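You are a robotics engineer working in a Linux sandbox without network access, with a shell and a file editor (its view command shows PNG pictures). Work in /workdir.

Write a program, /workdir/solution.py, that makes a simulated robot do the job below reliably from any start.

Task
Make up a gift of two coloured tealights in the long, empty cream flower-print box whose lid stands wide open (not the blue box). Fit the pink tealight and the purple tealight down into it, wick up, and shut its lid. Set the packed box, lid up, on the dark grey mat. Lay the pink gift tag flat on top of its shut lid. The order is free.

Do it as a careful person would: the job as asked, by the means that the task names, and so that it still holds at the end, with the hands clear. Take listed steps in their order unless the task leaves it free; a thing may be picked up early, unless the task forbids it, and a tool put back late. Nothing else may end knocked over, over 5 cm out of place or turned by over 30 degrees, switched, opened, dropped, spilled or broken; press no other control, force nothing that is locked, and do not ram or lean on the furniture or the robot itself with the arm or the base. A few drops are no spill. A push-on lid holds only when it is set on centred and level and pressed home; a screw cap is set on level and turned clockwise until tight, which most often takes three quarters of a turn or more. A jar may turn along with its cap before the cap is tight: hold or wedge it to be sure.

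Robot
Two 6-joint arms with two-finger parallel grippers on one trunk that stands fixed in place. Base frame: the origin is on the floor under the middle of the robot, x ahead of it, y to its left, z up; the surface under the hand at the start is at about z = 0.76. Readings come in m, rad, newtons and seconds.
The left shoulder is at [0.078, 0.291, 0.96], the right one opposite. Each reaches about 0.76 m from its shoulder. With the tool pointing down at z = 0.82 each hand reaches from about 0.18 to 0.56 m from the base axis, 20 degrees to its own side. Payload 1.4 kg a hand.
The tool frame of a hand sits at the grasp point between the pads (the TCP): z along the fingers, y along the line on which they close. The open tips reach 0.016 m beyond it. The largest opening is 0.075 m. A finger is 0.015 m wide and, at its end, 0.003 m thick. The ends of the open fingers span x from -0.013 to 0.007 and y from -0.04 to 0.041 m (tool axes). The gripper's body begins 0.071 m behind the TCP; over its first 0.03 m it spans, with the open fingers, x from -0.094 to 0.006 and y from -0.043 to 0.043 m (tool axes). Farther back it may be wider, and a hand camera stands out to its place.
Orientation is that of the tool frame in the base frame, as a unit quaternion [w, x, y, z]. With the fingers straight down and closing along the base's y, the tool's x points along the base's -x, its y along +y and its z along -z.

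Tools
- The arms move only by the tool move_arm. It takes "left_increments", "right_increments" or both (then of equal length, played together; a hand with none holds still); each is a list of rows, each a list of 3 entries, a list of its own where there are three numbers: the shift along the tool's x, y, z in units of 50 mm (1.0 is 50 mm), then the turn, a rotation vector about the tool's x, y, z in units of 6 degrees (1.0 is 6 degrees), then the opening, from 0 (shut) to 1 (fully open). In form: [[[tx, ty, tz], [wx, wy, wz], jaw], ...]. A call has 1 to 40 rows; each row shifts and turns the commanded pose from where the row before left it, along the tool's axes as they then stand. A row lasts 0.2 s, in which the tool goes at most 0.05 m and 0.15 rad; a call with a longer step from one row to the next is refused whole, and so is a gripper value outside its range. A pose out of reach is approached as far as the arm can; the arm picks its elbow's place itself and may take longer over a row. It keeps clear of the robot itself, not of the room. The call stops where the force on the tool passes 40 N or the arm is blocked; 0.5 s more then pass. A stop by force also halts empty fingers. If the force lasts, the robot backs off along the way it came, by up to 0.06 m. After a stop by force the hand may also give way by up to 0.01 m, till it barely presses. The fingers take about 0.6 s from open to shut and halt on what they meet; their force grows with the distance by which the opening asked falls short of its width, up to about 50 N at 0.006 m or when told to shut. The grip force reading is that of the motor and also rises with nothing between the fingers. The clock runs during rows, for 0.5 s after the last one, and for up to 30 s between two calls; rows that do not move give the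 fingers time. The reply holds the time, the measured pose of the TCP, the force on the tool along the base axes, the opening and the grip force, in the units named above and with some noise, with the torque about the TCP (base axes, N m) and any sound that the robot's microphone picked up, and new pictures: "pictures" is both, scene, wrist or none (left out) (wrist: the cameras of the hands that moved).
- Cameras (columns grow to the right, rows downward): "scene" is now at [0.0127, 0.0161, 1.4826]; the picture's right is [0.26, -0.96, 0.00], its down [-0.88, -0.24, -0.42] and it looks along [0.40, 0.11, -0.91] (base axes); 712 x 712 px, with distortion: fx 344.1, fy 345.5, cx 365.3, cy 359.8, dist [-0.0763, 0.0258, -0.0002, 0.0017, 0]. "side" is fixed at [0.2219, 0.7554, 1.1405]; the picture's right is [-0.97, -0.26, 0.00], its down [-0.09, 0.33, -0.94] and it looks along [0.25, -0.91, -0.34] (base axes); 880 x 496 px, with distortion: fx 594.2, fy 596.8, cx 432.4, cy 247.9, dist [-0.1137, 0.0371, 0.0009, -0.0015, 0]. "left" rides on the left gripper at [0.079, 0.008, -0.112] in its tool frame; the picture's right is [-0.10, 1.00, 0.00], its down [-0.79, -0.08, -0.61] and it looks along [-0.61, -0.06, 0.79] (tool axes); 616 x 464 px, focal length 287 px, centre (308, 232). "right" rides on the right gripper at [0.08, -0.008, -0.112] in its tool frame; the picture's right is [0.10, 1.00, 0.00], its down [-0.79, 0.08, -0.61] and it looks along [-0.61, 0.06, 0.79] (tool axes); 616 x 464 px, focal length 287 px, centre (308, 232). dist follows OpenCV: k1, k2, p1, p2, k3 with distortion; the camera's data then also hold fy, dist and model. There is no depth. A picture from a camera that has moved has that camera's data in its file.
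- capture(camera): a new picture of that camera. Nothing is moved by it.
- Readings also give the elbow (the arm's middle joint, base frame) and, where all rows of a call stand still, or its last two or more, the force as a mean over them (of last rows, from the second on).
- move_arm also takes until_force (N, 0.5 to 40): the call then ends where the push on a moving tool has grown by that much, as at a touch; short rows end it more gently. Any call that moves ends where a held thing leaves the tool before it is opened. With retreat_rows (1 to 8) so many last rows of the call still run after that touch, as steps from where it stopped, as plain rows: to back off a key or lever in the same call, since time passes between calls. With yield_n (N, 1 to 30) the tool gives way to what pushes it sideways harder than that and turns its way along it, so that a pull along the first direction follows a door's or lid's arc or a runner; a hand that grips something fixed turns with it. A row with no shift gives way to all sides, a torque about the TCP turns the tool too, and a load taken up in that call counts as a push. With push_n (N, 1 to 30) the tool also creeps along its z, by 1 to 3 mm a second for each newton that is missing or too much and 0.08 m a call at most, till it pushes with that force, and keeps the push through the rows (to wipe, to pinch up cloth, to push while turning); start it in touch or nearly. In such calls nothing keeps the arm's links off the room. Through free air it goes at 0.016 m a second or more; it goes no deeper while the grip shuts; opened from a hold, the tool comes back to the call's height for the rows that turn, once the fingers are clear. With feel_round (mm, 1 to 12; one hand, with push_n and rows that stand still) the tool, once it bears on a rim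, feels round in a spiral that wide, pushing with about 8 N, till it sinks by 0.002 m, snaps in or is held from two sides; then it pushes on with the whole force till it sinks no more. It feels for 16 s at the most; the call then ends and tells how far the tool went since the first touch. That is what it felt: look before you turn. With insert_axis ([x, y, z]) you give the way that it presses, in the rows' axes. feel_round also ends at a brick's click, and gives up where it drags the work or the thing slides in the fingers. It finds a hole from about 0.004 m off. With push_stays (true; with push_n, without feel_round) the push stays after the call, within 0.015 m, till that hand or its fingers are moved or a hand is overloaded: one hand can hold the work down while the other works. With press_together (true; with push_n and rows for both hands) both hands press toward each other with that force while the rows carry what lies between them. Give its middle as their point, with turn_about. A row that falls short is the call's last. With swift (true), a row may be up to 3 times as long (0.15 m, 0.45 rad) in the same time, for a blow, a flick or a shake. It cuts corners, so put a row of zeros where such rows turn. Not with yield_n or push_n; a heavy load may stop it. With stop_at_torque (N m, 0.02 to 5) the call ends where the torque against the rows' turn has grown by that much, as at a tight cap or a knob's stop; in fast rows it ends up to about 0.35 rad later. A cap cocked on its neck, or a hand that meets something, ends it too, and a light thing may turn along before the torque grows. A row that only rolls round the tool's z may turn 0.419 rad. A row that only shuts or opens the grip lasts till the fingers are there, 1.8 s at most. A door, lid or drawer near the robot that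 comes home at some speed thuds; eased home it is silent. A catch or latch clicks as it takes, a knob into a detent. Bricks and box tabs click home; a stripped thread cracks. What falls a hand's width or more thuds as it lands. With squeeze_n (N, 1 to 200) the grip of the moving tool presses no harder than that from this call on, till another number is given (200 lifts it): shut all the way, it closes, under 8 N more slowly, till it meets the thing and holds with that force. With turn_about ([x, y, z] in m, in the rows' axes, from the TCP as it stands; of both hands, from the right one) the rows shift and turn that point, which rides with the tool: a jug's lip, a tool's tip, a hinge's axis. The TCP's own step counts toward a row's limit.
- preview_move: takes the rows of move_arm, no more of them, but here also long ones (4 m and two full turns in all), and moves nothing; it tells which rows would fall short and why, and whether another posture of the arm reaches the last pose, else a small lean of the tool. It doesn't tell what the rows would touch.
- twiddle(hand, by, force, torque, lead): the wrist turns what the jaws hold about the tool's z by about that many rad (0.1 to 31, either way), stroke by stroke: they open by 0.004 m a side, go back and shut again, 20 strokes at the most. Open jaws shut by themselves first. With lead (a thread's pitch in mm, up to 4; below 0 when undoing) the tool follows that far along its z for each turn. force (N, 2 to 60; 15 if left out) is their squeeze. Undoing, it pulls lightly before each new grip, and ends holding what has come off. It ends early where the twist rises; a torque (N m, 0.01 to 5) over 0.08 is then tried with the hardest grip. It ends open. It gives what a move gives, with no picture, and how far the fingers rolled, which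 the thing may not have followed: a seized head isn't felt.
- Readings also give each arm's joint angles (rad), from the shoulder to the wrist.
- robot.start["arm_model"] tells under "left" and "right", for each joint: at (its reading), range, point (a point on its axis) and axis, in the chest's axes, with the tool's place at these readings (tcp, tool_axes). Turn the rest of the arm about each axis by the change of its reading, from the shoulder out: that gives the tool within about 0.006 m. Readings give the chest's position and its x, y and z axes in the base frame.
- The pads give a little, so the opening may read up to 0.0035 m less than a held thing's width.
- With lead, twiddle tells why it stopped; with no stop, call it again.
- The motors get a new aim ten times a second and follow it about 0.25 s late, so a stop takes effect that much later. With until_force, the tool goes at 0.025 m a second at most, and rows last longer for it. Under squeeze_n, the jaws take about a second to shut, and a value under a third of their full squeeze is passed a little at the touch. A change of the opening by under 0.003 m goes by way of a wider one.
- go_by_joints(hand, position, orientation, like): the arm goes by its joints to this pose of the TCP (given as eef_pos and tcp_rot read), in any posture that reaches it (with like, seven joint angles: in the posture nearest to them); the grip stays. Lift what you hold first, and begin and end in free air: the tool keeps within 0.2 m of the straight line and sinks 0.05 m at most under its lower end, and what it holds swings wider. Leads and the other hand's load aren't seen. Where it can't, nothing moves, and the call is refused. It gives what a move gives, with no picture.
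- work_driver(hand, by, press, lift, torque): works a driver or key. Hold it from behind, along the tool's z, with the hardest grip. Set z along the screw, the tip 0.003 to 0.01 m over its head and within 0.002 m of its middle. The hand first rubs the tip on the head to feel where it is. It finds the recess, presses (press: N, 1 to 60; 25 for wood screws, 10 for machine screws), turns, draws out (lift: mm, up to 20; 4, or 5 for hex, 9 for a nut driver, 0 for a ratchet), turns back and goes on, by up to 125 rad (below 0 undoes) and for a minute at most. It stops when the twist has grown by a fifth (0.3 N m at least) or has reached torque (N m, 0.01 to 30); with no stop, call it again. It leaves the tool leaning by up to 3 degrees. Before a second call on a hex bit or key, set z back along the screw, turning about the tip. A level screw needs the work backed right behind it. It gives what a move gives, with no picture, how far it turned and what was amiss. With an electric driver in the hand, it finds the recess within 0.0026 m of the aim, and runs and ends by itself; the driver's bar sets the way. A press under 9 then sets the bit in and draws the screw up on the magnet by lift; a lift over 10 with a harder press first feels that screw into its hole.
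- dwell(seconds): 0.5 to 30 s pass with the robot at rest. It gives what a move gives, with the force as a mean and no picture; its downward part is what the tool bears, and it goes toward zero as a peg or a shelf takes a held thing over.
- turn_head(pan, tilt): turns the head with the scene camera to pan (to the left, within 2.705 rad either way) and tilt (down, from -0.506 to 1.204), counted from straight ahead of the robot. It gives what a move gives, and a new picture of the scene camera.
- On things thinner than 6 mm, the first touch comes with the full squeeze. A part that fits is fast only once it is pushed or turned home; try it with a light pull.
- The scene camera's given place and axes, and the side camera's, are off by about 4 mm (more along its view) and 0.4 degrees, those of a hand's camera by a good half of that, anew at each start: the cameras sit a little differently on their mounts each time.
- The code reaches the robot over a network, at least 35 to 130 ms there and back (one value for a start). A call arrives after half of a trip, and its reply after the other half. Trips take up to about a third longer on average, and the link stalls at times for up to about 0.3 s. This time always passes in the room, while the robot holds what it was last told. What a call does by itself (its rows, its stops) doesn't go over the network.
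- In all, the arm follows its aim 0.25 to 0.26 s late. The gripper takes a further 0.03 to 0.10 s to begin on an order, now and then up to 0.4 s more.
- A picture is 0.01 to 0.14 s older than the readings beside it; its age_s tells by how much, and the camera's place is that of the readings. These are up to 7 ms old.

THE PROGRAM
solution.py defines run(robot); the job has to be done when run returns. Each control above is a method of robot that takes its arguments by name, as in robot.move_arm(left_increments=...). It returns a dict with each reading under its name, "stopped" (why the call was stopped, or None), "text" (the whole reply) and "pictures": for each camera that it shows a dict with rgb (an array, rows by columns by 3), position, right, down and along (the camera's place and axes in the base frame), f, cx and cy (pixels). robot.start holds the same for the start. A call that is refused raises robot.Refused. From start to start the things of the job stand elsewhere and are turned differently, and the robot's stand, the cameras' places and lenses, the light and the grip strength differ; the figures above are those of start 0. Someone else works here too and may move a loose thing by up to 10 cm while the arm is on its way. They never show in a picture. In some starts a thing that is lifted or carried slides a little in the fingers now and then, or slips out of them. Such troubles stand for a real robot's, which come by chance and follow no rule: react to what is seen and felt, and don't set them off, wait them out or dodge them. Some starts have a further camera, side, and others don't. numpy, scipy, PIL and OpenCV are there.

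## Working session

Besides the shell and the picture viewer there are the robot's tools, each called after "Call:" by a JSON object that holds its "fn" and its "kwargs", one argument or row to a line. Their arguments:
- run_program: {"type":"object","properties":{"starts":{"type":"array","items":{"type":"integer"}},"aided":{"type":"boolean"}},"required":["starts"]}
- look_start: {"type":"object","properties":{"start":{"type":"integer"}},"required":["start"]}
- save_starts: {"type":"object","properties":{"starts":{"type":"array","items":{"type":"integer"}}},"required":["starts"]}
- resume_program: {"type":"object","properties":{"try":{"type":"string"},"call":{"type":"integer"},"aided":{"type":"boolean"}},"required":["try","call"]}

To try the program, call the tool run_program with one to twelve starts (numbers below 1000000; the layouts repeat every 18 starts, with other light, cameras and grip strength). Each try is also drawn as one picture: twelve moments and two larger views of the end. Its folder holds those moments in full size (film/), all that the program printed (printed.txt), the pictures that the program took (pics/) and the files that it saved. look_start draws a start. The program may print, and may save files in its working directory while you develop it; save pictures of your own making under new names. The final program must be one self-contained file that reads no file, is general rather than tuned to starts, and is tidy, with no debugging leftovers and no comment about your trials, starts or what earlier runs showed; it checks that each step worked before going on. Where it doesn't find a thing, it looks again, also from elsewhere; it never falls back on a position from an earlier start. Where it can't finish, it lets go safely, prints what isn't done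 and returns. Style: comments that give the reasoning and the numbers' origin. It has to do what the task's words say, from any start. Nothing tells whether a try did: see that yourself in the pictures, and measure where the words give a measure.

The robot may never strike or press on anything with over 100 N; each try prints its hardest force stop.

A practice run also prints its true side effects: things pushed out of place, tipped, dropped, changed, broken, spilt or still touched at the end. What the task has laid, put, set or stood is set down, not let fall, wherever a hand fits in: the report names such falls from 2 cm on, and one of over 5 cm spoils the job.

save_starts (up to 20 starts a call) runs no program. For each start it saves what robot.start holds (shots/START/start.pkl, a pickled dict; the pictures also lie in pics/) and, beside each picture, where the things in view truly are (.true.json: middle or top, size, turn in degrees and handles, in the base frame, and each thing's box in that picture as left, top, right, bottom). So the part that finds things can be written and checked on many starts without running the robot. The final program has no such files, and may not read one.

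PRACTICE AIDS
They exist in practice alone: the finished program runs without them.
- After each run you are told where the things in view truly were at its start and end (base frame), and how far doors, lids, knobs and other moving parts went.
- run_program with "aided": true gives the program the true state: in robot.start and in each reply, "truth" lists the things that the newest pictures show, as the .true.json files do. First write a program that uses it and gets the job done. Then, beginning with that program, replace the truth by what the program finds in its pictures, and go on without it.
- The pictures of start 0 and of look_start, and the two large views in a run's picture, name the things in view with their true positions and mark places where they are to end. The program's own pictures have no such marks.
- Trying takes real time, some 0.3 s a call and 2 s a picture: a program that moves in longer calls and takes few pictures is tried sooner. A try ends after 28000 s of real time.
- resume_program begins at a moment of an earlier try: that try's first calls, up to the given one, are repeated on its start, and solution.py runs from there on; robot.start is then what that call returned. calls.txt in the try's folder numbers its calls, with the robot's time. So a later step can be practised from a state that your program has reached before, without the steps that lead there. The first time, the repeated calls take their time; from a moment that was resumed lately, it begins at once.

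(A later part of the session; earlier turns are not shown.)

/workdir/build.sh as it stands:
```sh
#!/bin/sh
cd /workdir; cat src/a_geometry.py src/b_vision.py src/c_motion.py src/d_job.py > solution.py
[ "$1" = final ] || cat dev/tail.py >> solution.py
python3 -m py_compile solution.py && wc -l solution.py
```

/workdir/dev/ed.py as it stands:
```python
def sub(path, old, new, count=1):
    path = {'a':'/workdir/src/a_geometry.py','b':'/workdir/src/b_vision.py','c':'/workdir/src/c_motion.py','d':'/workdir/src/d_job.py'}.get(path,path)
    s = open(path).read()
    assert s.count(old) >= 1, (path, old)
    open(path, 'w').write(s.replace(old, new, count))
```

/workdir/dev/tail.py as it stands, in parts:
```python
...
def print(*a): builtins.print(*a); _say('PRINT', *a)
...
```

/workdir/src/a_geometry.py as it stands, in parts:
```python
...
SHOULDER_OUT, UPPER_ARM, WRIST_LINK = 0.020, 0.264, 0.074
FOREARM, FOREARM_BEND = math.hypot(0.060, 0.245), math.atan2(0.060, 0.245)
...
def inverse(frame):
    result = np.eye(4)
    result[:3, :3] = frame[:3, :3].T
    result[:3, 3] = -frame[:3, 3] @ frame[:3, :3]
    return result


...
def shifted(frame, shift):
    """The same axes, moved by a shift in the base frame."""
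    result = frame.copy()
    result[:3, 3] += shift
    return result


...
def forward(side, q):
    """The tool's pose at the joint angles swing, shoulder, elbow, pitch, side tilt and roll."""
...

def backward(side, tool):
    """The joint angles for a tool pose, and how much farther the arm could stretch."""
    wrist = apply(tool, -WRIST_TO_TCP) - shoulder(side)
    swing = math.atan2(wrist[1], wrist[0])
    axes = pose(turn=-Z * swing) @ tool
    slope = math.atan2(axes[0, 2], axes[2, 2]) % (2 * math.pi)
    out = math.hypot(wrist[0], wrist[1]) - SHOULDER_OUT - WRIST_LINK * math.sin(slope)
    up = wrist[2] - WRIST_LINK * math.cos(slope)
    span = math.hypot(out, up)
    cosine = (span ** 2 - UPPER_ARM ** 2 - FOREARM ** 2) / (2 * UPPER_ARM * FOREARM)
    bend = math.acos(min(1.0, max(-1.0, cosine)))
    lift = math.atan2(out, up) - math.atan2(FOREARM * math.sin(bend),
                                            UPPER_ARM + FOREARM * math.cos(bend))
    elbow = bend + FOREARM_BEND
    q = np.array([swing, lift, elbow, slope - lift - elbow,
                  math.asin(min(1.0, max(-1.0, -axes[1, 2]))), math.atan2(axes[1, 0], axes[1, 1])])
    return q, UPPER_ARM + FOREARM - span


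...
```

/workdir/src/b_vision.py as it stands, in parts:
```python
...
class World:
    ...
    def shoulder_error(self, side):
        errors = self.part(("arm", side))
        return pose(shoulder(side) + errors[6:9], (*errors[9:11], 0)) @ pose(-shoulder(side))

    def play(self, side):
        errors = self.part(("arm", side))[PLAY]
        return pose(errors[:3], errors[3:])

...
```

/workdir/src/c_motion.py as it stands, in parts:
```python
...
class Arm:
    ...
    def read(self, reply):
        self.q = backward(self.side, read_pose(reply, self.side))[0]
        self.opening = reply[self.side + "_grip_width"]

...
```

View /workdir/runs/049_start324/film.png

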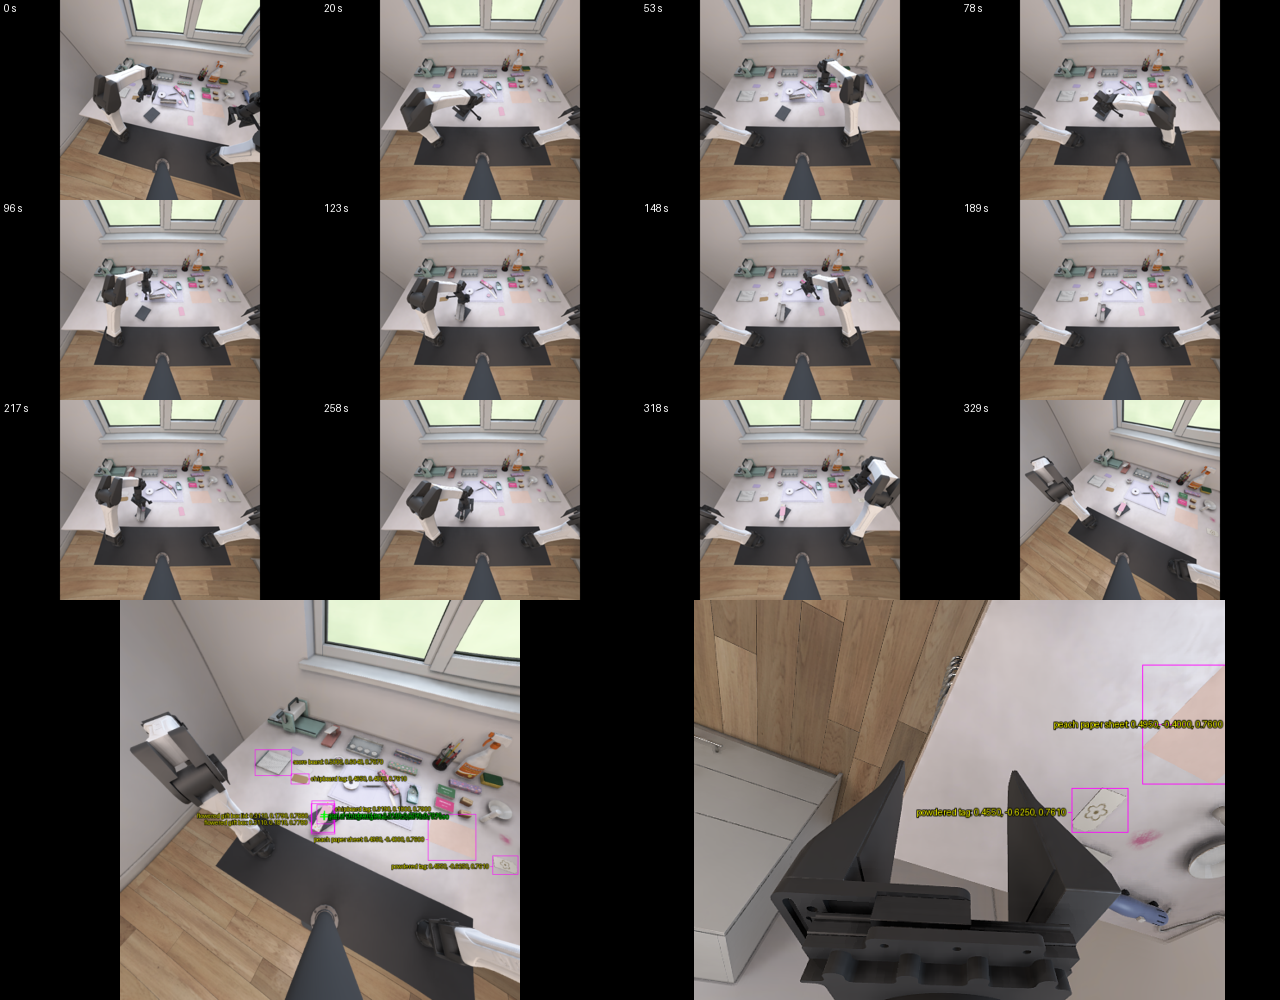

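```bash
cd /workdir && cat src/b_vision.py
```

```text
# ---------------------------------------------------------------------------------------------
# What the things look like. A thing's frame is at the middle of its foot.
# ---------------------------------------------------------------------------------------------

def lid_frame(angle):
    """In the box's frame. The lid lies along its own y; its flaps hang along -z."""
    return pose(HINGE, X * angle)


def outline(kind, eye, lid):
    """The straight edges of a thing as (from, to, on_lid).

    eye is the camera in the thing's frame. All but the box's edges run anticlockwise as seen
    from above, so that the thing lies to their left.
    """
    if kind in LIGHTS:
        angles = np.linspace(0, 2 * math.pi, 33)
        # Corners a little outside the circle put each chord's middle on it.
        radius = WAX_RADIUS / math.cos(math.pi / 32)
        ring = [(radius * math.cos(a), radius * math.sin(a), LIGHT_HEIGHT) for a in angles]
        return [(a, b, False) for a, b in zip(ring, ring[1:])]
    rim = BOX[0] - WALL, BOX[1] - WALL, BOX[2]      # along the middle of the card
    length, width, height = {"mat": MAT, "tag": TAG, "box": rim if lid else SHUT_BOX}[kind]
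    corners = np.array([(1, -1, 0), (1, 1, 0), (-1, 1, 0), (-1, -1, 0)]) * (length / 2, width / 2, 0)
    edges = []
    for a, b in zip(corners, np.roll(corners, -1, axis=0)):
        along = (b - a) / np.linalg.norm(b - a)
        side_seen = (eye - a) @ np.cross(along, Z) > 0
        # A wall's foot counts where it shows 0.01 rad, or three pixels, apart from the rim.
        foot_seen = (eye - a) @ np.cross(along, Z) * height > 0.01 * (eye @ eye)
        if kind == "mat":                       # dark all over, so only its silhouette shows
            rise = 0.0004 if side_seen else height - 0.0004     # its edges are a little rounded
            edges.append((a + Z * rise, b + Z * rise, False))
        elif kind == "tag":                     # two of its corners are clipped by 12 mm
            edges.append((a + along * 0.013 + Z * height, b - along * 0.013 + Z * height, False))
        else:
            fold = lid > 0 and along[0] > 0.5
            if not (fold and side_seen):        # from behind, the fold is too faint
                rise = Z * (HINGE[2] if fold else height)
                edges.append((a + rise, b + rise, False))
            if foot_seen:
                out = np.cross(along, Z) * (BOX[1] - width) / 2
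                edges.append((a + out, b + out, False))
    if kind == "box" and lid:
        end = length / 2
        edges += [((-end, LID_WIDTH, 0), (end, LID_WIDTH, 0), True),
                  ((end, 0, 0), (end, LID_WIDTH, 0), True), ((-end, 0, 0), (-end, LID_WIDTH, 0), True)]
        if apply(inverse(lid_frame(lid)), eye)[2] > -FLAP:      # else the flap is cream on cream
            edges.append(((0.008 - end, LID_WIDTH - WALL, -FLAP), (end - 0.008, LID_WIDTH - WALL, -FLAP), True))
    return edges


def sample_edges(edges, spacing):
    """Points along edges, the edges' directions there, and which points ride on the lid."""
    points, directions, on_lid = [], [], []
    for a, b, moves in edges:
        a, b = np.array(a, float), np.array(b, float)
        length = np.linalg.norm(b - a)
        count = max(1, round(length / spacing))
        points += [a + (b - a) * (i + 0.5) / count for i in range(count)]
        directions += [(b - a) / length] * count
        on_lid += [moves] * count
    return np.array(points), np.array(directions), np.array(on_lid)


def with_lid(points, on_lid, angle):
    return np.where(on_lid[:, None], apply(lid_frame(angle), points), points)


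def thing_points(kind, lid):
    """Points round a thing's foot and along its upper edges."""
    points, _, on_lid = sample_edges(outline(kind, Z, lid), 0.01)
    return np.vstack([with_lid(points, on_lid, lid), points[~on_lid] * (1, 1, 0)])


def blocks(kind, lid):
    """A thing as solid blocks (frame, half sizes), for telling what hides what."""
    if kind in LIGHTS:      # three narrow blocks, turned against each other, stand for the disc
        half = (LIGHT_RADIUS, LIGHT_RADIUS / 2, LIGHT_HEIGHT / 2)
        return [(pose(Z * half[2], Z * a * DEG), half) for a in (0, 60, 120)]
    if kind != "box":       # the tag counts as 5 mm thick, so that it hides what it lies on
        half = np.array(MAT if kind == "mat" else (*TAG[:2], 0.005)) / 2
        return [(pose(Z * half[2]), half)]
    a, b, c, thin = (BOX[0] - WALL) / 2, (BOX[1] - WALL) / 2, BOX[2] / 2, 1e-4
    result = [(pose(), (a, b, thin)),
              (lid_frame(lid) @ pose(Y * LID_WIDTH / 2), (a, LID_WIDTH / 2, thin)),
              (lid_frame(lid) @ pose((0, LID_WIDTH - WALL, -FLAP / 2)), (a, thin, FLAP / 2))]
    for sign in (1, -1):
        result += [(pose((0, sign * b, c)), (a, thin, c)), (pose((sign * a, 0, c)), (thin, b, c)),
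                   (lid_frame(lid) @ pose((sign * (a - WALL), 0.021, -FLAP / 2)), (thin, 0.016, FLAP / 2))]
    return result


def behind(frame, half, eye, points):
    """Which points a block hides from the eye. A point on the block's near face is not hidden."""
    eye, points = apply(inverse(frame), eye), apply(inverse(frame), points)
    rays = points - eye + 1e-12
    crossings = np.stack([(-np.array(half) - eye) / rays, (np.array(half) - eye) / rays])
    enter, leave = crossings.min(axis=0).max(axis=1), crossings.max(axis=0).min(axis=1)
    return (enter < leave) & (enter > 0) & ((1 - enter) * np.linalg.norm(rays, axis=1) > 0.003)


def finger_outline(opening):
    """The silhouette of both fingertips in the tool's frame, as the hand's camera shows it."""
    edges = []
    for sign in (1, -1):
        corners = [(x, sign * (opening / 2 + y), z) for x, y, z in FINGER_CORNERS][::sign]
        edges += [(a, b, False) for a, b in zip(corners, corners[1:])]
    return edges


def ramp(value, zero, one):
    return np.clip((value - zero) / (one - zero), 0, 1)


class View:
    """One picture, with the arm's joint readings and opening if a hand's camera took it."""

    def __init__(self, camera, picture, q=None, opening=None):
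        self.camera, self.q, self.opening = camera, q, opening
        self.given = np.eye(4)
        self.given[:3] = np.column_stack([picture[k] for k in ("right", "down", "along", "position")])
        self.focal = np.array([picture["f"], picture.get("fy", picture["f"])])
        self.centre = np.array([picture["cx"], picture["cy"]]) - 0.5    # to pixel middles
        self.lens = picture.get("dist", np.zeros(5))
        self.rgb = cv2.GaussianBlur(np.asarray(picture["rgb"], np.float32), (0, 0), 0.7)
        self.clear = np.ones(self.rgb.shape[:2], np.float32)
        if q is not None:
            self.hide_gripper()
        self.weigh_colours()

    def hide_gripper(self):
        """The fingers and the body, traced in the hand's picture with a margin of some pixels."""
        half = self.opening / FULL_OPENING
        for sign in (1, -1):
            finger = [(76 * half - 18, 174), (76 * half + 22, 174), (160 * half + 110, 300),
                      (160 * half + 110, 464), (60 * half - 22, 464)]
            cv2.fillPoly(self.clear, [np.int32([(308 + sign * u, v) for u, v in finger])], 0)
        self.clear[310:, 80:540] = 0

    def weigh_colours(self):
        """Log brightness, redness and blueness against the white desk.

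        That takes out each camera's exposure and cast. The desk is what is bright, and of that
        the less blue part, since the grid pad is lavender.
        """
        logs = np.log(self.rgb + 6)
        planes = np.dstack([logs.mean(axis=2), logs[..., 0] - logs[..., 1], logs[..., 2] - logs[..., 1]])
        x, y = np.meshgrid(np.arange(0.15, 0.75, 0.008), np.arange(-0.55, 0.55, 0.008))
        pixels = self.project(self.given, np.column_stack([x.ravel(), y.ravel(), x.ravel() * 0 + TABLE]))
        desk = self.pick(planes, pixels)[self.pick(self.clear, pixels) > 0.99]
        if len(desk) < 50:
            desk = planes[::4, ::4].reshape(-1, 3)
        desk = desk[desk[:, 0] >= np.percentile(desk[:, 0], 55)]
        white = np.median(desk[:, 0]), np.median(desk[:, 1]), np.percentile(desk[:, 2], 35)
        self.bright, self.red, self.blue = np.moveaxis(planes - np.float32(white), 2, 0)
        # The desk's red at the top of its range leaves no room for anything redder.
        self.burnt = white[0] + (2 * white[1] - white[2]) / 3 > math.log(250 + 6)

    def project(self, camera_pose, points):
        local = apply(inverse(camera_pose), points)
        flat = local[..., :2] / np.maximum(local[..., 2:], 1e-3)
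        x, y = flat[..., 0], flat[..., 1]
        k1, k2, p1, p2, k3 = self.lens
        r2 = np.minimum(x * x + y * y, 4)       # the lens model holds only within the picture
        scale = 1 + r2 * (k1 + r2 * (k2 + r2 * k3)) + 2 * (p1 * y + p2 * x)
        return np.stack([x * scale + p2 * r2, y * scale + p1 * r2], axis=-1) * self.focal + self.centre

    @staticmethod
    def pick(image, pixels):
        """The image's values at these pixels; 0 outside it."""
        grid = np.float32(np.clip(pixels, -9, 9999))
        values = cv2.remap(image, grid.reshape(-1, grid.shape[-2], 2), None, cv2.INTER_LINEAR)
        return values.reshape(grid.shape[:-1] + image.shape[2:])

    def likeness(self, kind):
        """From 0 to 1, how well each pixel has the thing's colour.

        Measured (bright, red, blue): mat (-0.8, -0.06, 0.05), pink wax (0, 0.14, 0.08), tag
        (0, 0.19, 0.08), purple wax (-0.15, 0.03, 0.16), the box's flap (-0.16, 0.03, -0.04).
        Not wanted: grid pad (0, -0.02, 0.05), peach paper (-0.1, 0.09, -0.07), and the pink ink
        pad, which is far redder. Shade darkens the wax and deepens its colour.
        """
        bright, red, blue = self.bright, self.red, self.blue
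        if kind == "mat":
            like = (ramp(bright, -0.4, -0.55) * ramp(bright, -1.6, -1.3) * ramp(blue - red, 0, 0.04)
                    * ramp(red, -0.25, -0.17))
        elif kind == "purple":
            like = ramp(blue, 0.07, 0.11) * ramp(red, -0.04, -0.01) * ramp(blue - red, 0.02, 0.06)
        elif kind == "box":
            like = (ramp(red - blue, 0.02, 0.06) * ramp(red - blue, 0.25, 0.18) * ramp(red, -0.03, 0)
                    * ramp(bright, -0.65, -0.45))
        else:
            like = (ramp(red, 0.05, 0.09) * ramp(red, 0.45, 0.35) * ramp(blue, -0.03, 0.01)
                    * ramp(red - blue, -0.03, 0.01))
            # Overexposed, pink is white with a little green missing.
            like = np.maximum(like, ramp(self.rgb[..., 0], 244, 251) * ramp(np.minimum(red, blue), 0.015, 0.03)
                              * ramp(red, 0.45, 0.35))
        return np.float32(like * (1 if kind == "mat" else ramp(bright, -1.3, -1.0)) * self.clear)

    def flowers(self, pixels, step):
        """From 0 to 1, how well a grid of pixels step apart shows small spots on bright card."""
        window = (2 * round(0.007 / step) + 1,) * 2         # a flower is up to 12 mm across
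        paleness = self.pick(self.bright - np.hypot(self.red, self.blue), pixels)
        ground = cv2.morphologyEx(paleness, cv2.MORPH_CLOSE, np.ones(window))
        spots = cv2.blur(np.minimum(ground - paleness, 0.2), window)
        return np.float32(ramp(spots, 0.025, 0.05) * ramp(ground, -0.25, -0.15) * self.pick(self.clear, pixels))

    def room(self, camera_pose, points):
        """How far each point lies from whatever is not plain white desk: an edge, a colour, the pad."""
        step, corner = 0.003, np.array([0, -0.6])
        cells = corner + np.dstack(np.meshgrid(np.arange(250), np.arange(400))) * step
        pixels = self.project(camera_pose, np.dstack([cells, np.full(cells.shape[:2], TABLE)]))
        bright, red, blue, clear = (cv2.blur(self.pick(plane, pixels), (2, 2))
                                    for plane in (self.bright, self.red, self.blue, self.clear))
        plain = (bright > -0.4) & (np.hypot(*np.gradient(bright)) < 0.03) & (np.hypot(red, blue) < 0.045)
        room = cv2.distanceTransform(np.uint8(plain & (clear > 0.99)), cv2.DIST_L2, 5) * step
        return self.pick(room, (points[..., :2] - corner) / step)

    def find_edges(self, kind, pixels, normals, reach, shares=None, rank=0):
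        """How far along each normal the best edge lies, within reach pixels; NaN if there is none.

        The normals point into the thing, which is darker, redder or bluer than what is round it.
        The box is seen against all sorts of things, so there any change of colour counts.
        From afar, the whole outline first slides to where it meets most edges, each point counting
        by its share; rank 1 takes the second best slide, and so on.
        """
        steps = np.arange(-reach - 1, reach + 1.01, 0.25)
        lines = pixels[:, None] + steps[None, :, None] * normals[:, None]
        # Each picture is scaled so that a slope of 1 a pixel is well over its grain.
        if kind == "box":
            image = np.dstack([self.bright / 0.05, self.red / 0.04, self.blue / 0.04])
        elif kind in ("mat", "fingers"):
            image = self.rgb.mean(axis=2) / -10
        else:
            image = (self.blue if kind == "purple" else self.red) / 0.012
        sideways = normals[:, None, ::-1] * (1, -1)
        profile = np.mean([self.pick(image, lines + sideways * k) for k in (-1.5, 0, 1.5)], axis=0)
        slope = profile[:, 4:] - profile[:, :-4]
        if kind == "box":
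            slope = np.linalg.norm(slope, axis=2)
        peak = (slope[:, 1:-1] >= slope[:, :-2]) & (slope[:, 1:-1] > slope[:, 2:])
        steps, slope, rows = steps[3:-3], slope[:, 1:-1] * peak, np.arange(len(pixels))
        expected, width = np.zeros(len(pixels)), reach + 1
        if reach > 6:
            slides = np.mgrid[-reach:reach, -reach:reach].reshape(2, -1).T
            slides = slides[np.hypot(*slides.T) < reach - 1]
            meets = np.clip(slope, 0, 2) * (self.pick(self.clear, lines[:, 3:-3]) if kind == "mat" else 1)
            meets = cv2.dilate(meets, np.ones((1, 11 + 2 * (reach // 8))))  # so far off, it is also warped
            score = meets[rows, np.int32((slides @ normals.T - steps[0]) * 4)] @ shares
            score *= 1 - 0.2 * (slides ** 2).sum(axis=1) / reach ** 2
            for _ in range(rank + 1):
                slide = slides[score.argmax()]
                score[np.abs((slides - slide) @ normals.T) @ shares < 4] = 0
            expected, width = normals @ slide, 4
        slope = slope * (np.abs(steps - expected[:, None]) < width)
        best = (slope * (1 - 0.5 * ((steps - expected[:, None]) / width) ** 2)).argmax(axis=1)
        return np.where(slope[rows, best] > 1, steps[best], np.nan)


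def search(view, camera_pose, kind, centre, reach, foot, lid, heading=None):
    """The three likeliest places (score, pose) of an upright thing within reach of centre.

    If a heading is given, the thing is turned by 45 degrees from it at most.

    The picture is laid out flat at the heights of the thing's template points; the template is
< truncated lines 267-326 >
...clip((across - along if what == 1 else along - across) / 0.08, 0, 1)
                maps[key] = colour
            i, j = pad + round((x * cos - y * sin) / step), pad + round((x * sin + y * cos) / step)
            score += weight * maps[key][i:i + size, j:j + size]
        best_heading[score > best] = heading
        best = np.maximum(best, score)
    best[cells[pad:-pad, pad:-pad, 0] < CHEST_PLATE[0]] = -1        # the plate is as dark as the mat
    found = []
    for _ in range(3):
        i, j = np.unravel_index(best.argmax(), best.shape)
        found.append((float(best[i, j]), pose((*cells[i + pad, j + pad], foot), Z * best_heading[i, j])))
        cv2.circle(best, (int(j), int(i)), round(0.008 / step if kind == "box" else 0.02 / step), -1, -1)
    return found


# ---------------------------------------------------------------------------------------------
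# The filter: the arms' errors, the cameras' mounts and the things' poses in one state
# ---------------------------------------------------------------------------------------------

# Spreads before anything is seen. Arm: six joint offsets (the tool is "2 to 6 degrees" off), the
# shoulder's shift and tilt, the sag of three joints under the arm's weight, and a last shift and
# turn for the play in the gears, which holds only near one posture.
ARM_SPREAD = [0.03] * 6 + [0.006] * 3 + [0.015] * 2 + [0.012] * 3 + [0.0012] * 3 + [0.005] * 3
PLAY = slice(14, 20)
HAND_MOUNT_SPREAD = [0.002, 0.002, 0.003] + [0.003] * 3
MOUNT_SPREAD = {"scene": [0.004, 0.004, 0.006] + [0.007] * 3,
                "left": HAND_MOUNT_SPREAD, "right": HAND_MOUNT_SPREAD}

Fit = namedtuple("Fit", "world support seen surprise")


class World:
    """What is believed. A thing's state is a small shift and turn from its anchor, and a lid angle."""

    def __init__(self, lid=LID_OPEN):
        parts = {("arm", side): ARM_SPREAD for side in SIDES}
        parts.update({("mount", camera): spread for camera, spread in MOUNT_SPREAD.items()})
        parts.update({name: [0] * 7 for name in THINGS})
        parts["swell"] = [1]        # of a whole outline in one picture, in standard deviations
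        self.index, start = {}, 0
        for key, spread in parts.items():
            self.index[key] = np.arange(start, start + len(spread))
            start += len(spread)
        self.state = np.zeros(start)
        self.state[self.index["box"][6]] = lid      # it is exactly 0 once the lid has caught
        self.cov = np.diag(np.concatenate(list(parts.values())) ** 2)
        self.anchor = {}        # in the base frame; for a held thing in its holder's tool frame
        self.holder = {}
        self.last_q = {}

    def fork(self):
        return copy.deepcopy(self)

    def part(self, key):
        return self.state[self.index[key]]

    def reset(self, key, values, spread):
        index = self.index[key]
        self.state[index] = values
        self.cov[index], self.cov[:, index] = 0, 0
        self.cov[index, index] = spread ** 2

    # ----- arms and cameras

    def joint_errors(self, side, q):
        """Offsets, and sag in proportion to each joint's lever (0.3 m counts as one)."""
        errors = self.part(("arm", side))
        hand = 0.17 * math.sin(q[1] + q[2] + q[3])
        forearm = hand + FOREARM * math.sin(q[1] + q[2] - FOREARM_BEND)
        levers = np.array([forearm + UPPER_ARM * math.sin(q[1]) - 0.35, forearm - 0.2, hand]) / 0.3
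        return errors[:6] + np.concatenate([[0], errors[11:14] * levers, [0, 0]])

    def shoulder_error(self, side):
        errors = self.part(("arm", side))
        return pose(shoulder(side) + errors[6:9], (*errors[9:11], 0)) @ pose(-shoulder(side))

    def play(self, side):
        errors = self.part(("arm", side))[PLAY]
        return pose(errors[:3], errors[3:])

    def tool(self, side, q):
        """Where the tool truly is at these readings."""
        return self.shoulder_error(side) @ forward(side, q + self.joint_errors(side, q)) @ self.play(side)

    def readings(self, side, tool):
        """The readings at which the tool truly has this pose, and the reach to spare."""
        q, spare = backward(side, inverse(self.shoulder_error(side)) @ tool @ inverse(self.play(side)))
        return q - self.joint_errors(side, q - self.joint_errors(side, q)), spare

    def camera(self, view):
        errors = self.part(("mount", view.camera))
        frame = view.given
        if view.q is not None:
            frame = self.tool(view.camera, view.q) @ inverse(forward(view.camera, view.q)) @ frame
        return frame @ pose(errors[:3], errors[3:])

    def note_posture(self, side, q):
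        """The play is forgotten as the joints move on: most of it within half a radian."""
        keep = math.exp(-np.linalg.norm(q - self.last_q.get(side, q)) / 0.4)
        index = self.index["arm", side][PLAY]
        self.state[index] *= keep
        self.cov[index] *= keep
        self.cov[:, index] *= keep
        self.cov[index, index] += (1 - keep ** 2) * np.array(ARM_SPREAD[PLAY]) ** 2
        self.last_q[side] = q

    def set_lid(self, angle):
        index = self.index["box"][6]
        self.state[index], self.cov[index], self.cov[:, index] = angle, 0, 0
        self.cov[index, index] = 0.1 ** 2 * (angle != 0)

    def let_lid_swing(self):
        """An open lid sways by some degrees at the lightest touch."""
        index = self.index["box"][6]
        self.cov[index, index] += 0.04 ** 2 * (self.lid != 0)

    # ----- things

    def put(self, name, frame, spread, lid=None, holder=None):
        """Believe a thing to be at frame, give or take spread (shift, turn and lid, in its axes)."""
        lid = self.lid if lid is None else lid
        free = [1] * 5 + [name not in LIGHTS, name == "box" and lid != 0]
        self.reset(name, [0] * 6 + [lid], np.array(spread) * free)
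        self.anchor[name] = frame
        self.holder[name] = holder

    def forget(self, name):
        self.anchor.pop(name, None)
        self.holder.pop(name, None)

    @property
    def lid(self):
        return self.part("box")[6]

    def hold(self, name):
        """A thing's pose in the frame of its anchor's parent: the base, or the tool that holds it."""
        state = self.part(name)
        return self.anchor[name] @ pose(state[:3], state[3:6])

    def thing(self, name):
        side = self.holder[name]
        return self.hold(name) if side is None else self.tool(side, self.last_q[side]) @ self.hold(name)

    def gap(self, points, skip=None):
        """The least distance from these points to a thing that lies on the desk.

        An open lid gives way at a touch, so it counts as standing at its stop.
        """
        least, lid = 1.0, LID_STOP if self.lid > 100 * DEG else self.lid
        for name in self.anchor:
            if name != skip and self.holder[name] is None:
                local = apply(inverse(self.thing(name)), points)
                if np.linalg.norm(local, axis=1).min() < 0.15:      # no thing is so large
                    for frame, half in blocks(name, lid):
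                        outside = np.maximum(np.abs(apply(inverse(frame), local)) - half, 0)
                        least = min(least, np.linalg.norm(outside, axis=1).min())
        return least

    def resting(self, name, place):
        """How a thing comes to lie at a place: on the lowest plane that clears what is under it.

        The grid pad is not mapped, so the desk counts as half way up to it.
        """
        level = pose((*place[:2, 3], TABLE), Z * yaw_of(place))
        if name == "mat":
            return level
        size = {"box": BOX, "tag": TAG}.get(name, [1.8 * LIGHT_RADIUS] * 3)     # a square of the disc's area
        foot = np.mgrid[-0.5:0.5:25j, -0.5:0.5:25j, :1].reshape(3, -1).T * size
        heights = np.full(len(foot), PAD / 2)
        for other, size in [("mat", MAT)] + [("box", SHUT_BOX)] * (name == "tag" and not self.lid):
            if other in self.anchor:        # an overlap of 3 mm may be no more than an error
                frame = self.thing(other)
                over = np.abs(apply(inverse(frame) @ level, foot)[:, :2]) < np.array(size[:2]) / 2 - 0.003
                heights[over.all(axis=1)] = frame[2, 3] + size[2] - TABLE
        slopes = np.mgrid[-20:21, -20:21].reshape(2, -1).T * 0.04
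        middles = (heights - slopes @ foot[:, :2].T).max(axis=1)
        best = (middles + 0.002 * np.hypot(*slopes.T)).argmin()     # of equals, the most level
        return level @ pose(Z * middles[best], np.cross((*np.arctan(slopes[best]), 0), Z))

    def supposing(self, name, place):
        """A copy of the belief in which a thing lies roughly at this place."""
        world, frame = self.fork(), self.resting(name, place)
        slant = tilt_of(frame)      # what leans on an edge may well have slid down it
        height, tilt = (0.0005, 0.004) if name == "mat" else (0.003 + 0.01 * slant, 0.03 + 0.4 * slant)
        world.put(name, frame, (0.02, 0.02, height, tilt, tilt, 0.2, 0.1))
        return world

    def hidden(self, view, points, name):
        """Which of these points of one thing lie outside the picture or behind something."""
        camera = self.camera(view)
        result = view.pick(view.clear, view.project(camera, points)) < 0.99
        if name in LIGHTS and self.holder[name] == view.camera:
            result[:] = False       # it lies between the pads, as does the camera
        result |= behind(pose(Z * (CHEST_PLATE[2] - 0.03)), (*CHEST_PLATE[:2], 0.035), camera[:3, 3], points)
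        for other in self.anchor:
            if other != name or name == "box":
                for frame, half in blocks(other, self.lid):
                    grown = np.array(half) + (0 if other == name else (0.002, 0.002, 0))
                    result |= behind(self.thing(other) @ frame, grown, camera[:3, 3], points)
        return result

    def fit(self, view, name, reaches, rank=0):
        """Pull a copy of the belief onto a thing's edges (an iterated Kalman update).

        reaches are the ever shorter distances, in pixels, within which edges are sought. The
        result tells the share of the expected edge points that were found, how many those were,
        and how far the belief had to bend (squared, in standard deviations).
        """
        world = self.fork()
        active = [self.index["swell"], self.index["mount", view.camera]]
        if name != "fingers":
            active.append(self.index[name])
            if view.q is not None and self.holder[name] is None:
                active.append(self.index["arm", view.camera])
        active = np.concatenate(active)
        active = active[self.cov[active, active] > 0]

        def frame():
            return world.tool(view.camera, view.q) if name == "fingers" else world.thing(name)

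        def pixels(points, on_lid):
            local = with_lid(points + outward * world.part("swell"), on_lid, world.lid)
            return view.project(world.camera(view), apply(frame(), local))

        eye = apply(inverse(frame()), world.camera(view)[:3, 3])
        if name == "fingers":
            points, directions, on_lid = sample_edges(finger_outline(view.opening), 0.0015)
        else:
            points, directions, on_lid = sample_edges(outline(name, eye, world.lid), 0.004)
            seen = ~world.hidden(view, apply(frame(), with_lid(points, on_lid, world.lid)), name)
            points, directions, on_lid = points[seen], directions[seen], on_lid[seen]
        # Blur moves a coloured outline in or out by half a pixel; a tealight's rim, which may or
        # may not mirror the wax, by 0.4 mm more.
        pixel = np.linalg.norm(eye) / view.focal[0]
        swell = 0 if name in ("box", "fingers") else pixel / 2 + 0.0004 * (name in LIGHTS)
        outward = np.cross(directions, Z) * swell
        if len(points) < 10:
            return Fit(self, 0.0, len(points), 0.0)
        # Neighbouring points share their errors: all of them together count as some eight
        # measurements of 0.35 pixels each.
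        variance = 0.35 ** 2 * len(points) / 8
        prior = self.cov[np.ix_(active, active)]
        # Only its short ends tell where the open box lies along itself, so they count for two fifths.
        ends = (np.abs(directions[:, 0]) < 0.5) & (name == "box" and world.lid != 0)
        shares = np.where(ends, np.clip(2 / 3 * (~ends).sum() / max(ends.sum(), 1), 1, 6), 1)
        shares /= shares.sum()
        for reach in reaches:
            here = pixels(points, on_lid)
            tangents = pixels(points + directions * 1e-4, on_lid) - here
            normals = tangents[:, ::-1] * (1, -1) / np.linalg.norm(tangents, axis=1)[:, None]
            gaps = view.find_edges(name, here, normals, reach, shares, rank if reach == reaches[0] else 0)
            found = np.isfinite(gaps)
            targets = here + normals * np.nan_to_num(gaps)[:, None]
            slopes = np.zeros((len(points), len(active)))
            for column, k in enumerate(active):
                world.state[k] += 1e-4
                slopes[:, column] = ((pixels(points, on_lid) - here) * normals).sum(axis=1) / 1e-4
                world.state[k] -= 1e-4
            aims = np.nan_to_num(gaps) + slopes @ (world.state - self.state)[active]
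            misses = np.nan_to_num(gaps)
            for scale in (reach, reach / 2, reach / 3):     # stray edges lose their weight
                weights = found / variance / (1 + (misses / max(scale, 0.8)) ** 2) ** 2
                information = slopes.T @ (slopes * weights[:, None])
                system = np.eye(len(active)) + information @ prior
                pull = np.linalg.solve(system, slopes.T @ (weights * aims))
                misses = aims - slopes @ prior @ pull
            world.state = self.state + self.cov[:, active] @ pull
            world.state[self.index["box"][6]] = min(world.lid, LID_STOP)
        world.cov = self.cov - self.cov[:, active] @ np.linalg.solve(system, information) @ self.cov[active]
        world.cov = (world.cov + world.cov.T) / 2
        misses = ((targets - pixels(points, on_lid)) * normals).sum(axis=1)
        met = found & (np.abs(misses) < max(1.3, 0.0013 / pixel))     # the card has two edges 1 mm apart
        world.reset("swell", 0, 1)
        return Fit(world, met @ shares, len(points), pull @ prior @ pull)

    def blur(self, view, name):
        """By how many pixels a thing's middle may be off in this view (one standard deviation)."""
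        active = np.flatnonzero(self.cov.diagonal() > 0)

        def middle():
            return view.project(self.camera(view), self.thing(name)[:3, 3])

        here, slopes = middle(), np.zeros((2, len(self.state)))
        for k in active:
            self.state[k] += 1e-4
            slopes[:, k] = (middle() - here) / 1e-4
            self.state[k] -= 1e-4
        return math.sqrt(np.trace(slopes @ self.cov @ slopes.T))
```

```bash
cd /workdir && python3 - <<'E'
exec(open('/workdir/dev/ed.py').read())
sub('a', '''def backward(side, tool):
    """The joint angles for a tool pose, and how much farther the arm could stretch."""
''', '''def backward(side, tool, reserve=0):
    """The joint angles for a tool pose, and how much farther the arm could stretch.

    Where less than the reserve would be left, the tool stays that much nearer, at the same height.
    """
''')
sub('a', '''    span = math.hypot(out, up)
    cosine = (span ** 2 - UPPER_ARM ** 2 - FOREARM ** 2) / (2 * UPPER_ARM * FOREARM)
''', '''    spare = UPPER_ARM + FOREARM - math.hypot(out, up)
    out = min(out, math.sqrt(max((UPPER_ARM + FOREARM - reserve) ** 2 - up ** 2, 0)))
    cosine = (out ** 2 + up ** 2 - UPPER_ARM ** 2 - FOREARM ** 2) / (2 * UPPER_ARM * FOREARM)
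''')
sub('a', "    return q, UPPER_ARM + FOREARM - span\n", "    return q, spare\n")
sub('b', '''        """The readings at which the tool truly has this pose, and the reach to spare."""
        q, spare = backward(side, inverse(self.shoulder_error(side)) @ tool @ inverse(self.play(side)))
''', '''        """The readings at which the tool truly has this pose, and the reach to spare.

        A reserve of 4 mm keeps the elbow bent by 14 degrees, well over its error. Straighter than
        that, the robot may lean the hand to get there.
        """
        q, spare = backward(side, inverse(self.shoulder_error(side)) @ tool @ inverse(self.play(side)), 0.004)
''')
E
./build.sh && sed -n 260,330p src/b_vision.py && python3 - <<'E'
import numpy as np
exec(open('/workdir/src/a_geometry.py').read())
np.set_printoptions(precision=4, suppress=True, linewidth=200)
q=np.array([1.201,1.234,0.54,1.32,-0.039,-1.908]); T=forward('right',q)
for dz in np.arange(0,0.09,0.01):
    qq,sp=backward('right',shifted(T,Z*dz),0.004); print(round(dz,2), qq, round(sp,4), (forward('right',qq)-shifted(T,Z*dz))[:3,3], np.degrees(qq[2]-FOREARM_BEND).round(1))
E
```

```text
1789 solution.py

def search(view, camera_pose, kind, centre, reach, foot, lid, heading=None):
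    """The three likeliest places (score, pose) of an upright thing within reach of centre.

    If a heading is given, the thing is turned by 45 degrees from it at most.

    The picture is laid out flat at the heights of the thing's template points; the template is
    then tried at every cell and heading. Coloured things are that colour inside and not round
    about. The box is its long edges, and a flap of plain cream card, which no other box has.
    """
    step, margin = (0.0025 if reach > 0.2 else 0.0015), 0.11
    pad = round(margin / step)
    size = 2 * round(reach / step) + 1
    ticks = (np.arange(size + 2 * pad) - pad - size // 2) * step
    cells = np.dstack(np.meshgrid(centre[0] + ticks, centre[1] + ticks, indexing="ij"))
    like, layers = view.likeness(kind), {}

    def layer(height):
        if height not in layers:
            pixels = view.project(camera_pose, np.dstack([cells, np.full(cells.shape[:2], foot + height)]))
            grey = cv2.GaussianBlur(view.pick(view.bright, pixels), (0, 0), 0.6)
            seen = cv2.erode(view.pick(view.clear, pixels), np.ones((5, 5)))
            colour = view.flowers(pixels, step) if kind == "box" and not lid else view.pick(like, pixels)
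            if kind in LIGHTS:      # the tag's end, cut off by a finger or the frame, must not pass for a disc
                colour = np.maximum(colour, 0.5 * (1 - view.pick(view.clear, pixels)))
            layers[height] = colour, [g * seen for g in np.gradient(grey)]
        return layers[height]

    template = []       # point, what counts there (0: colour, 1: edge along x, 2: along y), weight
    if kind == "box" and lid:
        end, side, tip = BOX[0] / 2, BOX[1] / 2, apply(lid_frame(lid), Y * LID_WIDTH)
        flap = apply(lid_frame(lid), (0, LID_WIDTH, -FLAP))
        for x in np.linspace(-0.072, 0.072, 10):
            template += [(point + X * x, 1, 0.015) for point in (Y * side + Z * BOX[2], tip, flap)]
            template += [(X * x + HINGE, 1, 0.005), (X * x + (tip + flap) / 2, 0, 0.02)]
        for x in (-end, end):
            template += [((x, y, BOX[2]), 2, 0.03) for y in (-0.01, 0.002, 0.014)]
            template += [(X * x + (tip + flap) / 2, 2, 0.06), (X * x * 1.15 + (tip + flap) / 2, 0, -0.06)]
            template += [(point + X * x * 1.15, 1, -0.03) for point in (Y * side + Z * BOX[2], tip)]
        headings = np.arange(0, 360, 3) * DEG
    elif kind in LIGHTS:
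        for a in np.arange(12) * 30 * DEG:
            template += [((r * math.cos(a), r * math.sin(a), LIGHT_HEIGHT), 0, weight / 12)
                         for r, weight in ((0.007, 0.4), (0.0135, 0.6), (0.025, -1.3))]
        headings = [0.0]
    else:
        length, width, height = {"mat": MAT, "tag": TAG, "box": SHUT_BOX}[kind]
        for grow, weight in ((-0.016, 0.35), (-0.005, 0.65), (0.006, -1.0)):
            corners = np.array([(1, -1), (1, 1), (-1, 1), (-1, -1)]) * (length / 2 + grow, width / 2 + grow)
            corners = np.column_stack([corners, [height] * 4])
            ring = sample_edges([(a, b, False) for a, b in zip(corners, np.roll(corners, -1, axis=0))], 0.02)[0]
            template += [(point, 0, weight / len(ring)) for point in ring]
        headings = np.arange(0, 180, 4) * DEG
    if heading is not None and kind in ("mat", "box"):
        headings = heading + np.arange(-45, 46, 3) * DEG

    best, best_heading = np.full((size, size), -1, np.float32), np.zeros((size, size))
    for heading in headings:
        cos, sin, maps = math.cos(heading), math.sin(heading), {}
        score = np.zeros((size, size), np.float32)
        for (x, y, z), what, weight in template:
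            key = round(z, 3), what
            if key not in maps:
                colour, (gx, gy) = layer(key[0])
                if what:    # a clean edge changes by 0.08 a cell or more across and not along
                    across, along = np.abs(gy * cos - gx * sin), np.abs(gx * cos + gy * sin)
                    colour = np.clip((across - along if what == 1 else along - across) / 0.08, 0, 1)
                maps[key] = colour
            i, j = pad + round((x * cos - y * sin) / step), pad + round((x * sin + y * cos) / step)
            score += weight * maps[key][i:i + size, j:j + size]
        best_heading[score > best] = heading
0.0 [ 1.201  1.234  0.54   1.32  -0.039 -1.908] 0.0058 [ 0.  0. -0.] 17.2
0.01 [ 1.201   1.2395  0.4894  1.3651 -0.039  -1.908 ] 0.0038 [-0.0001 -0.0002  0.    ] 14.3
0.02 [ 1.201   1.2195  0.4894  1.3852 -0.039  -1.908 ] 0.0016 [-0.0009 -0.0023  0.    ] 14.3
0.03 [ 1.201   1.1994  0.4894  1.4052 -0.039  -1.908 ] -0.0007 [-0.0018 -0.0045  0.    ] 14.3
0.04 [ 1.201   1.1792  0.4894  1.4254 -0.039  -1.908 ] -0.0033 [-0.0027 -0.007   0.    ] 14.3
0.05 [ 1.201   1.1589  0.4894  1.4458 -0.039  -1.908 ] -0.006 [-0.0038 -0.0097  0.    ] 14.3
0.06 [ 1.201   1.1384  0.4894  1.4662 -0.039  -1.908 ] -0.0089 [-0.0049 -0.0126  0.    ] 14.3
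0.07 [ 1.201   1.1179  0.4894  1.4868 -0.039  -1.908 ] -0.0119 [-0.0061 -0.0157  0.    ] 14.3
0.08 [ 1.201   1.0971  0.4894  1.5075 -0.039  -1.908 ] -0.0152 [-0.0074 -0.019   0.    ] 14.3
```

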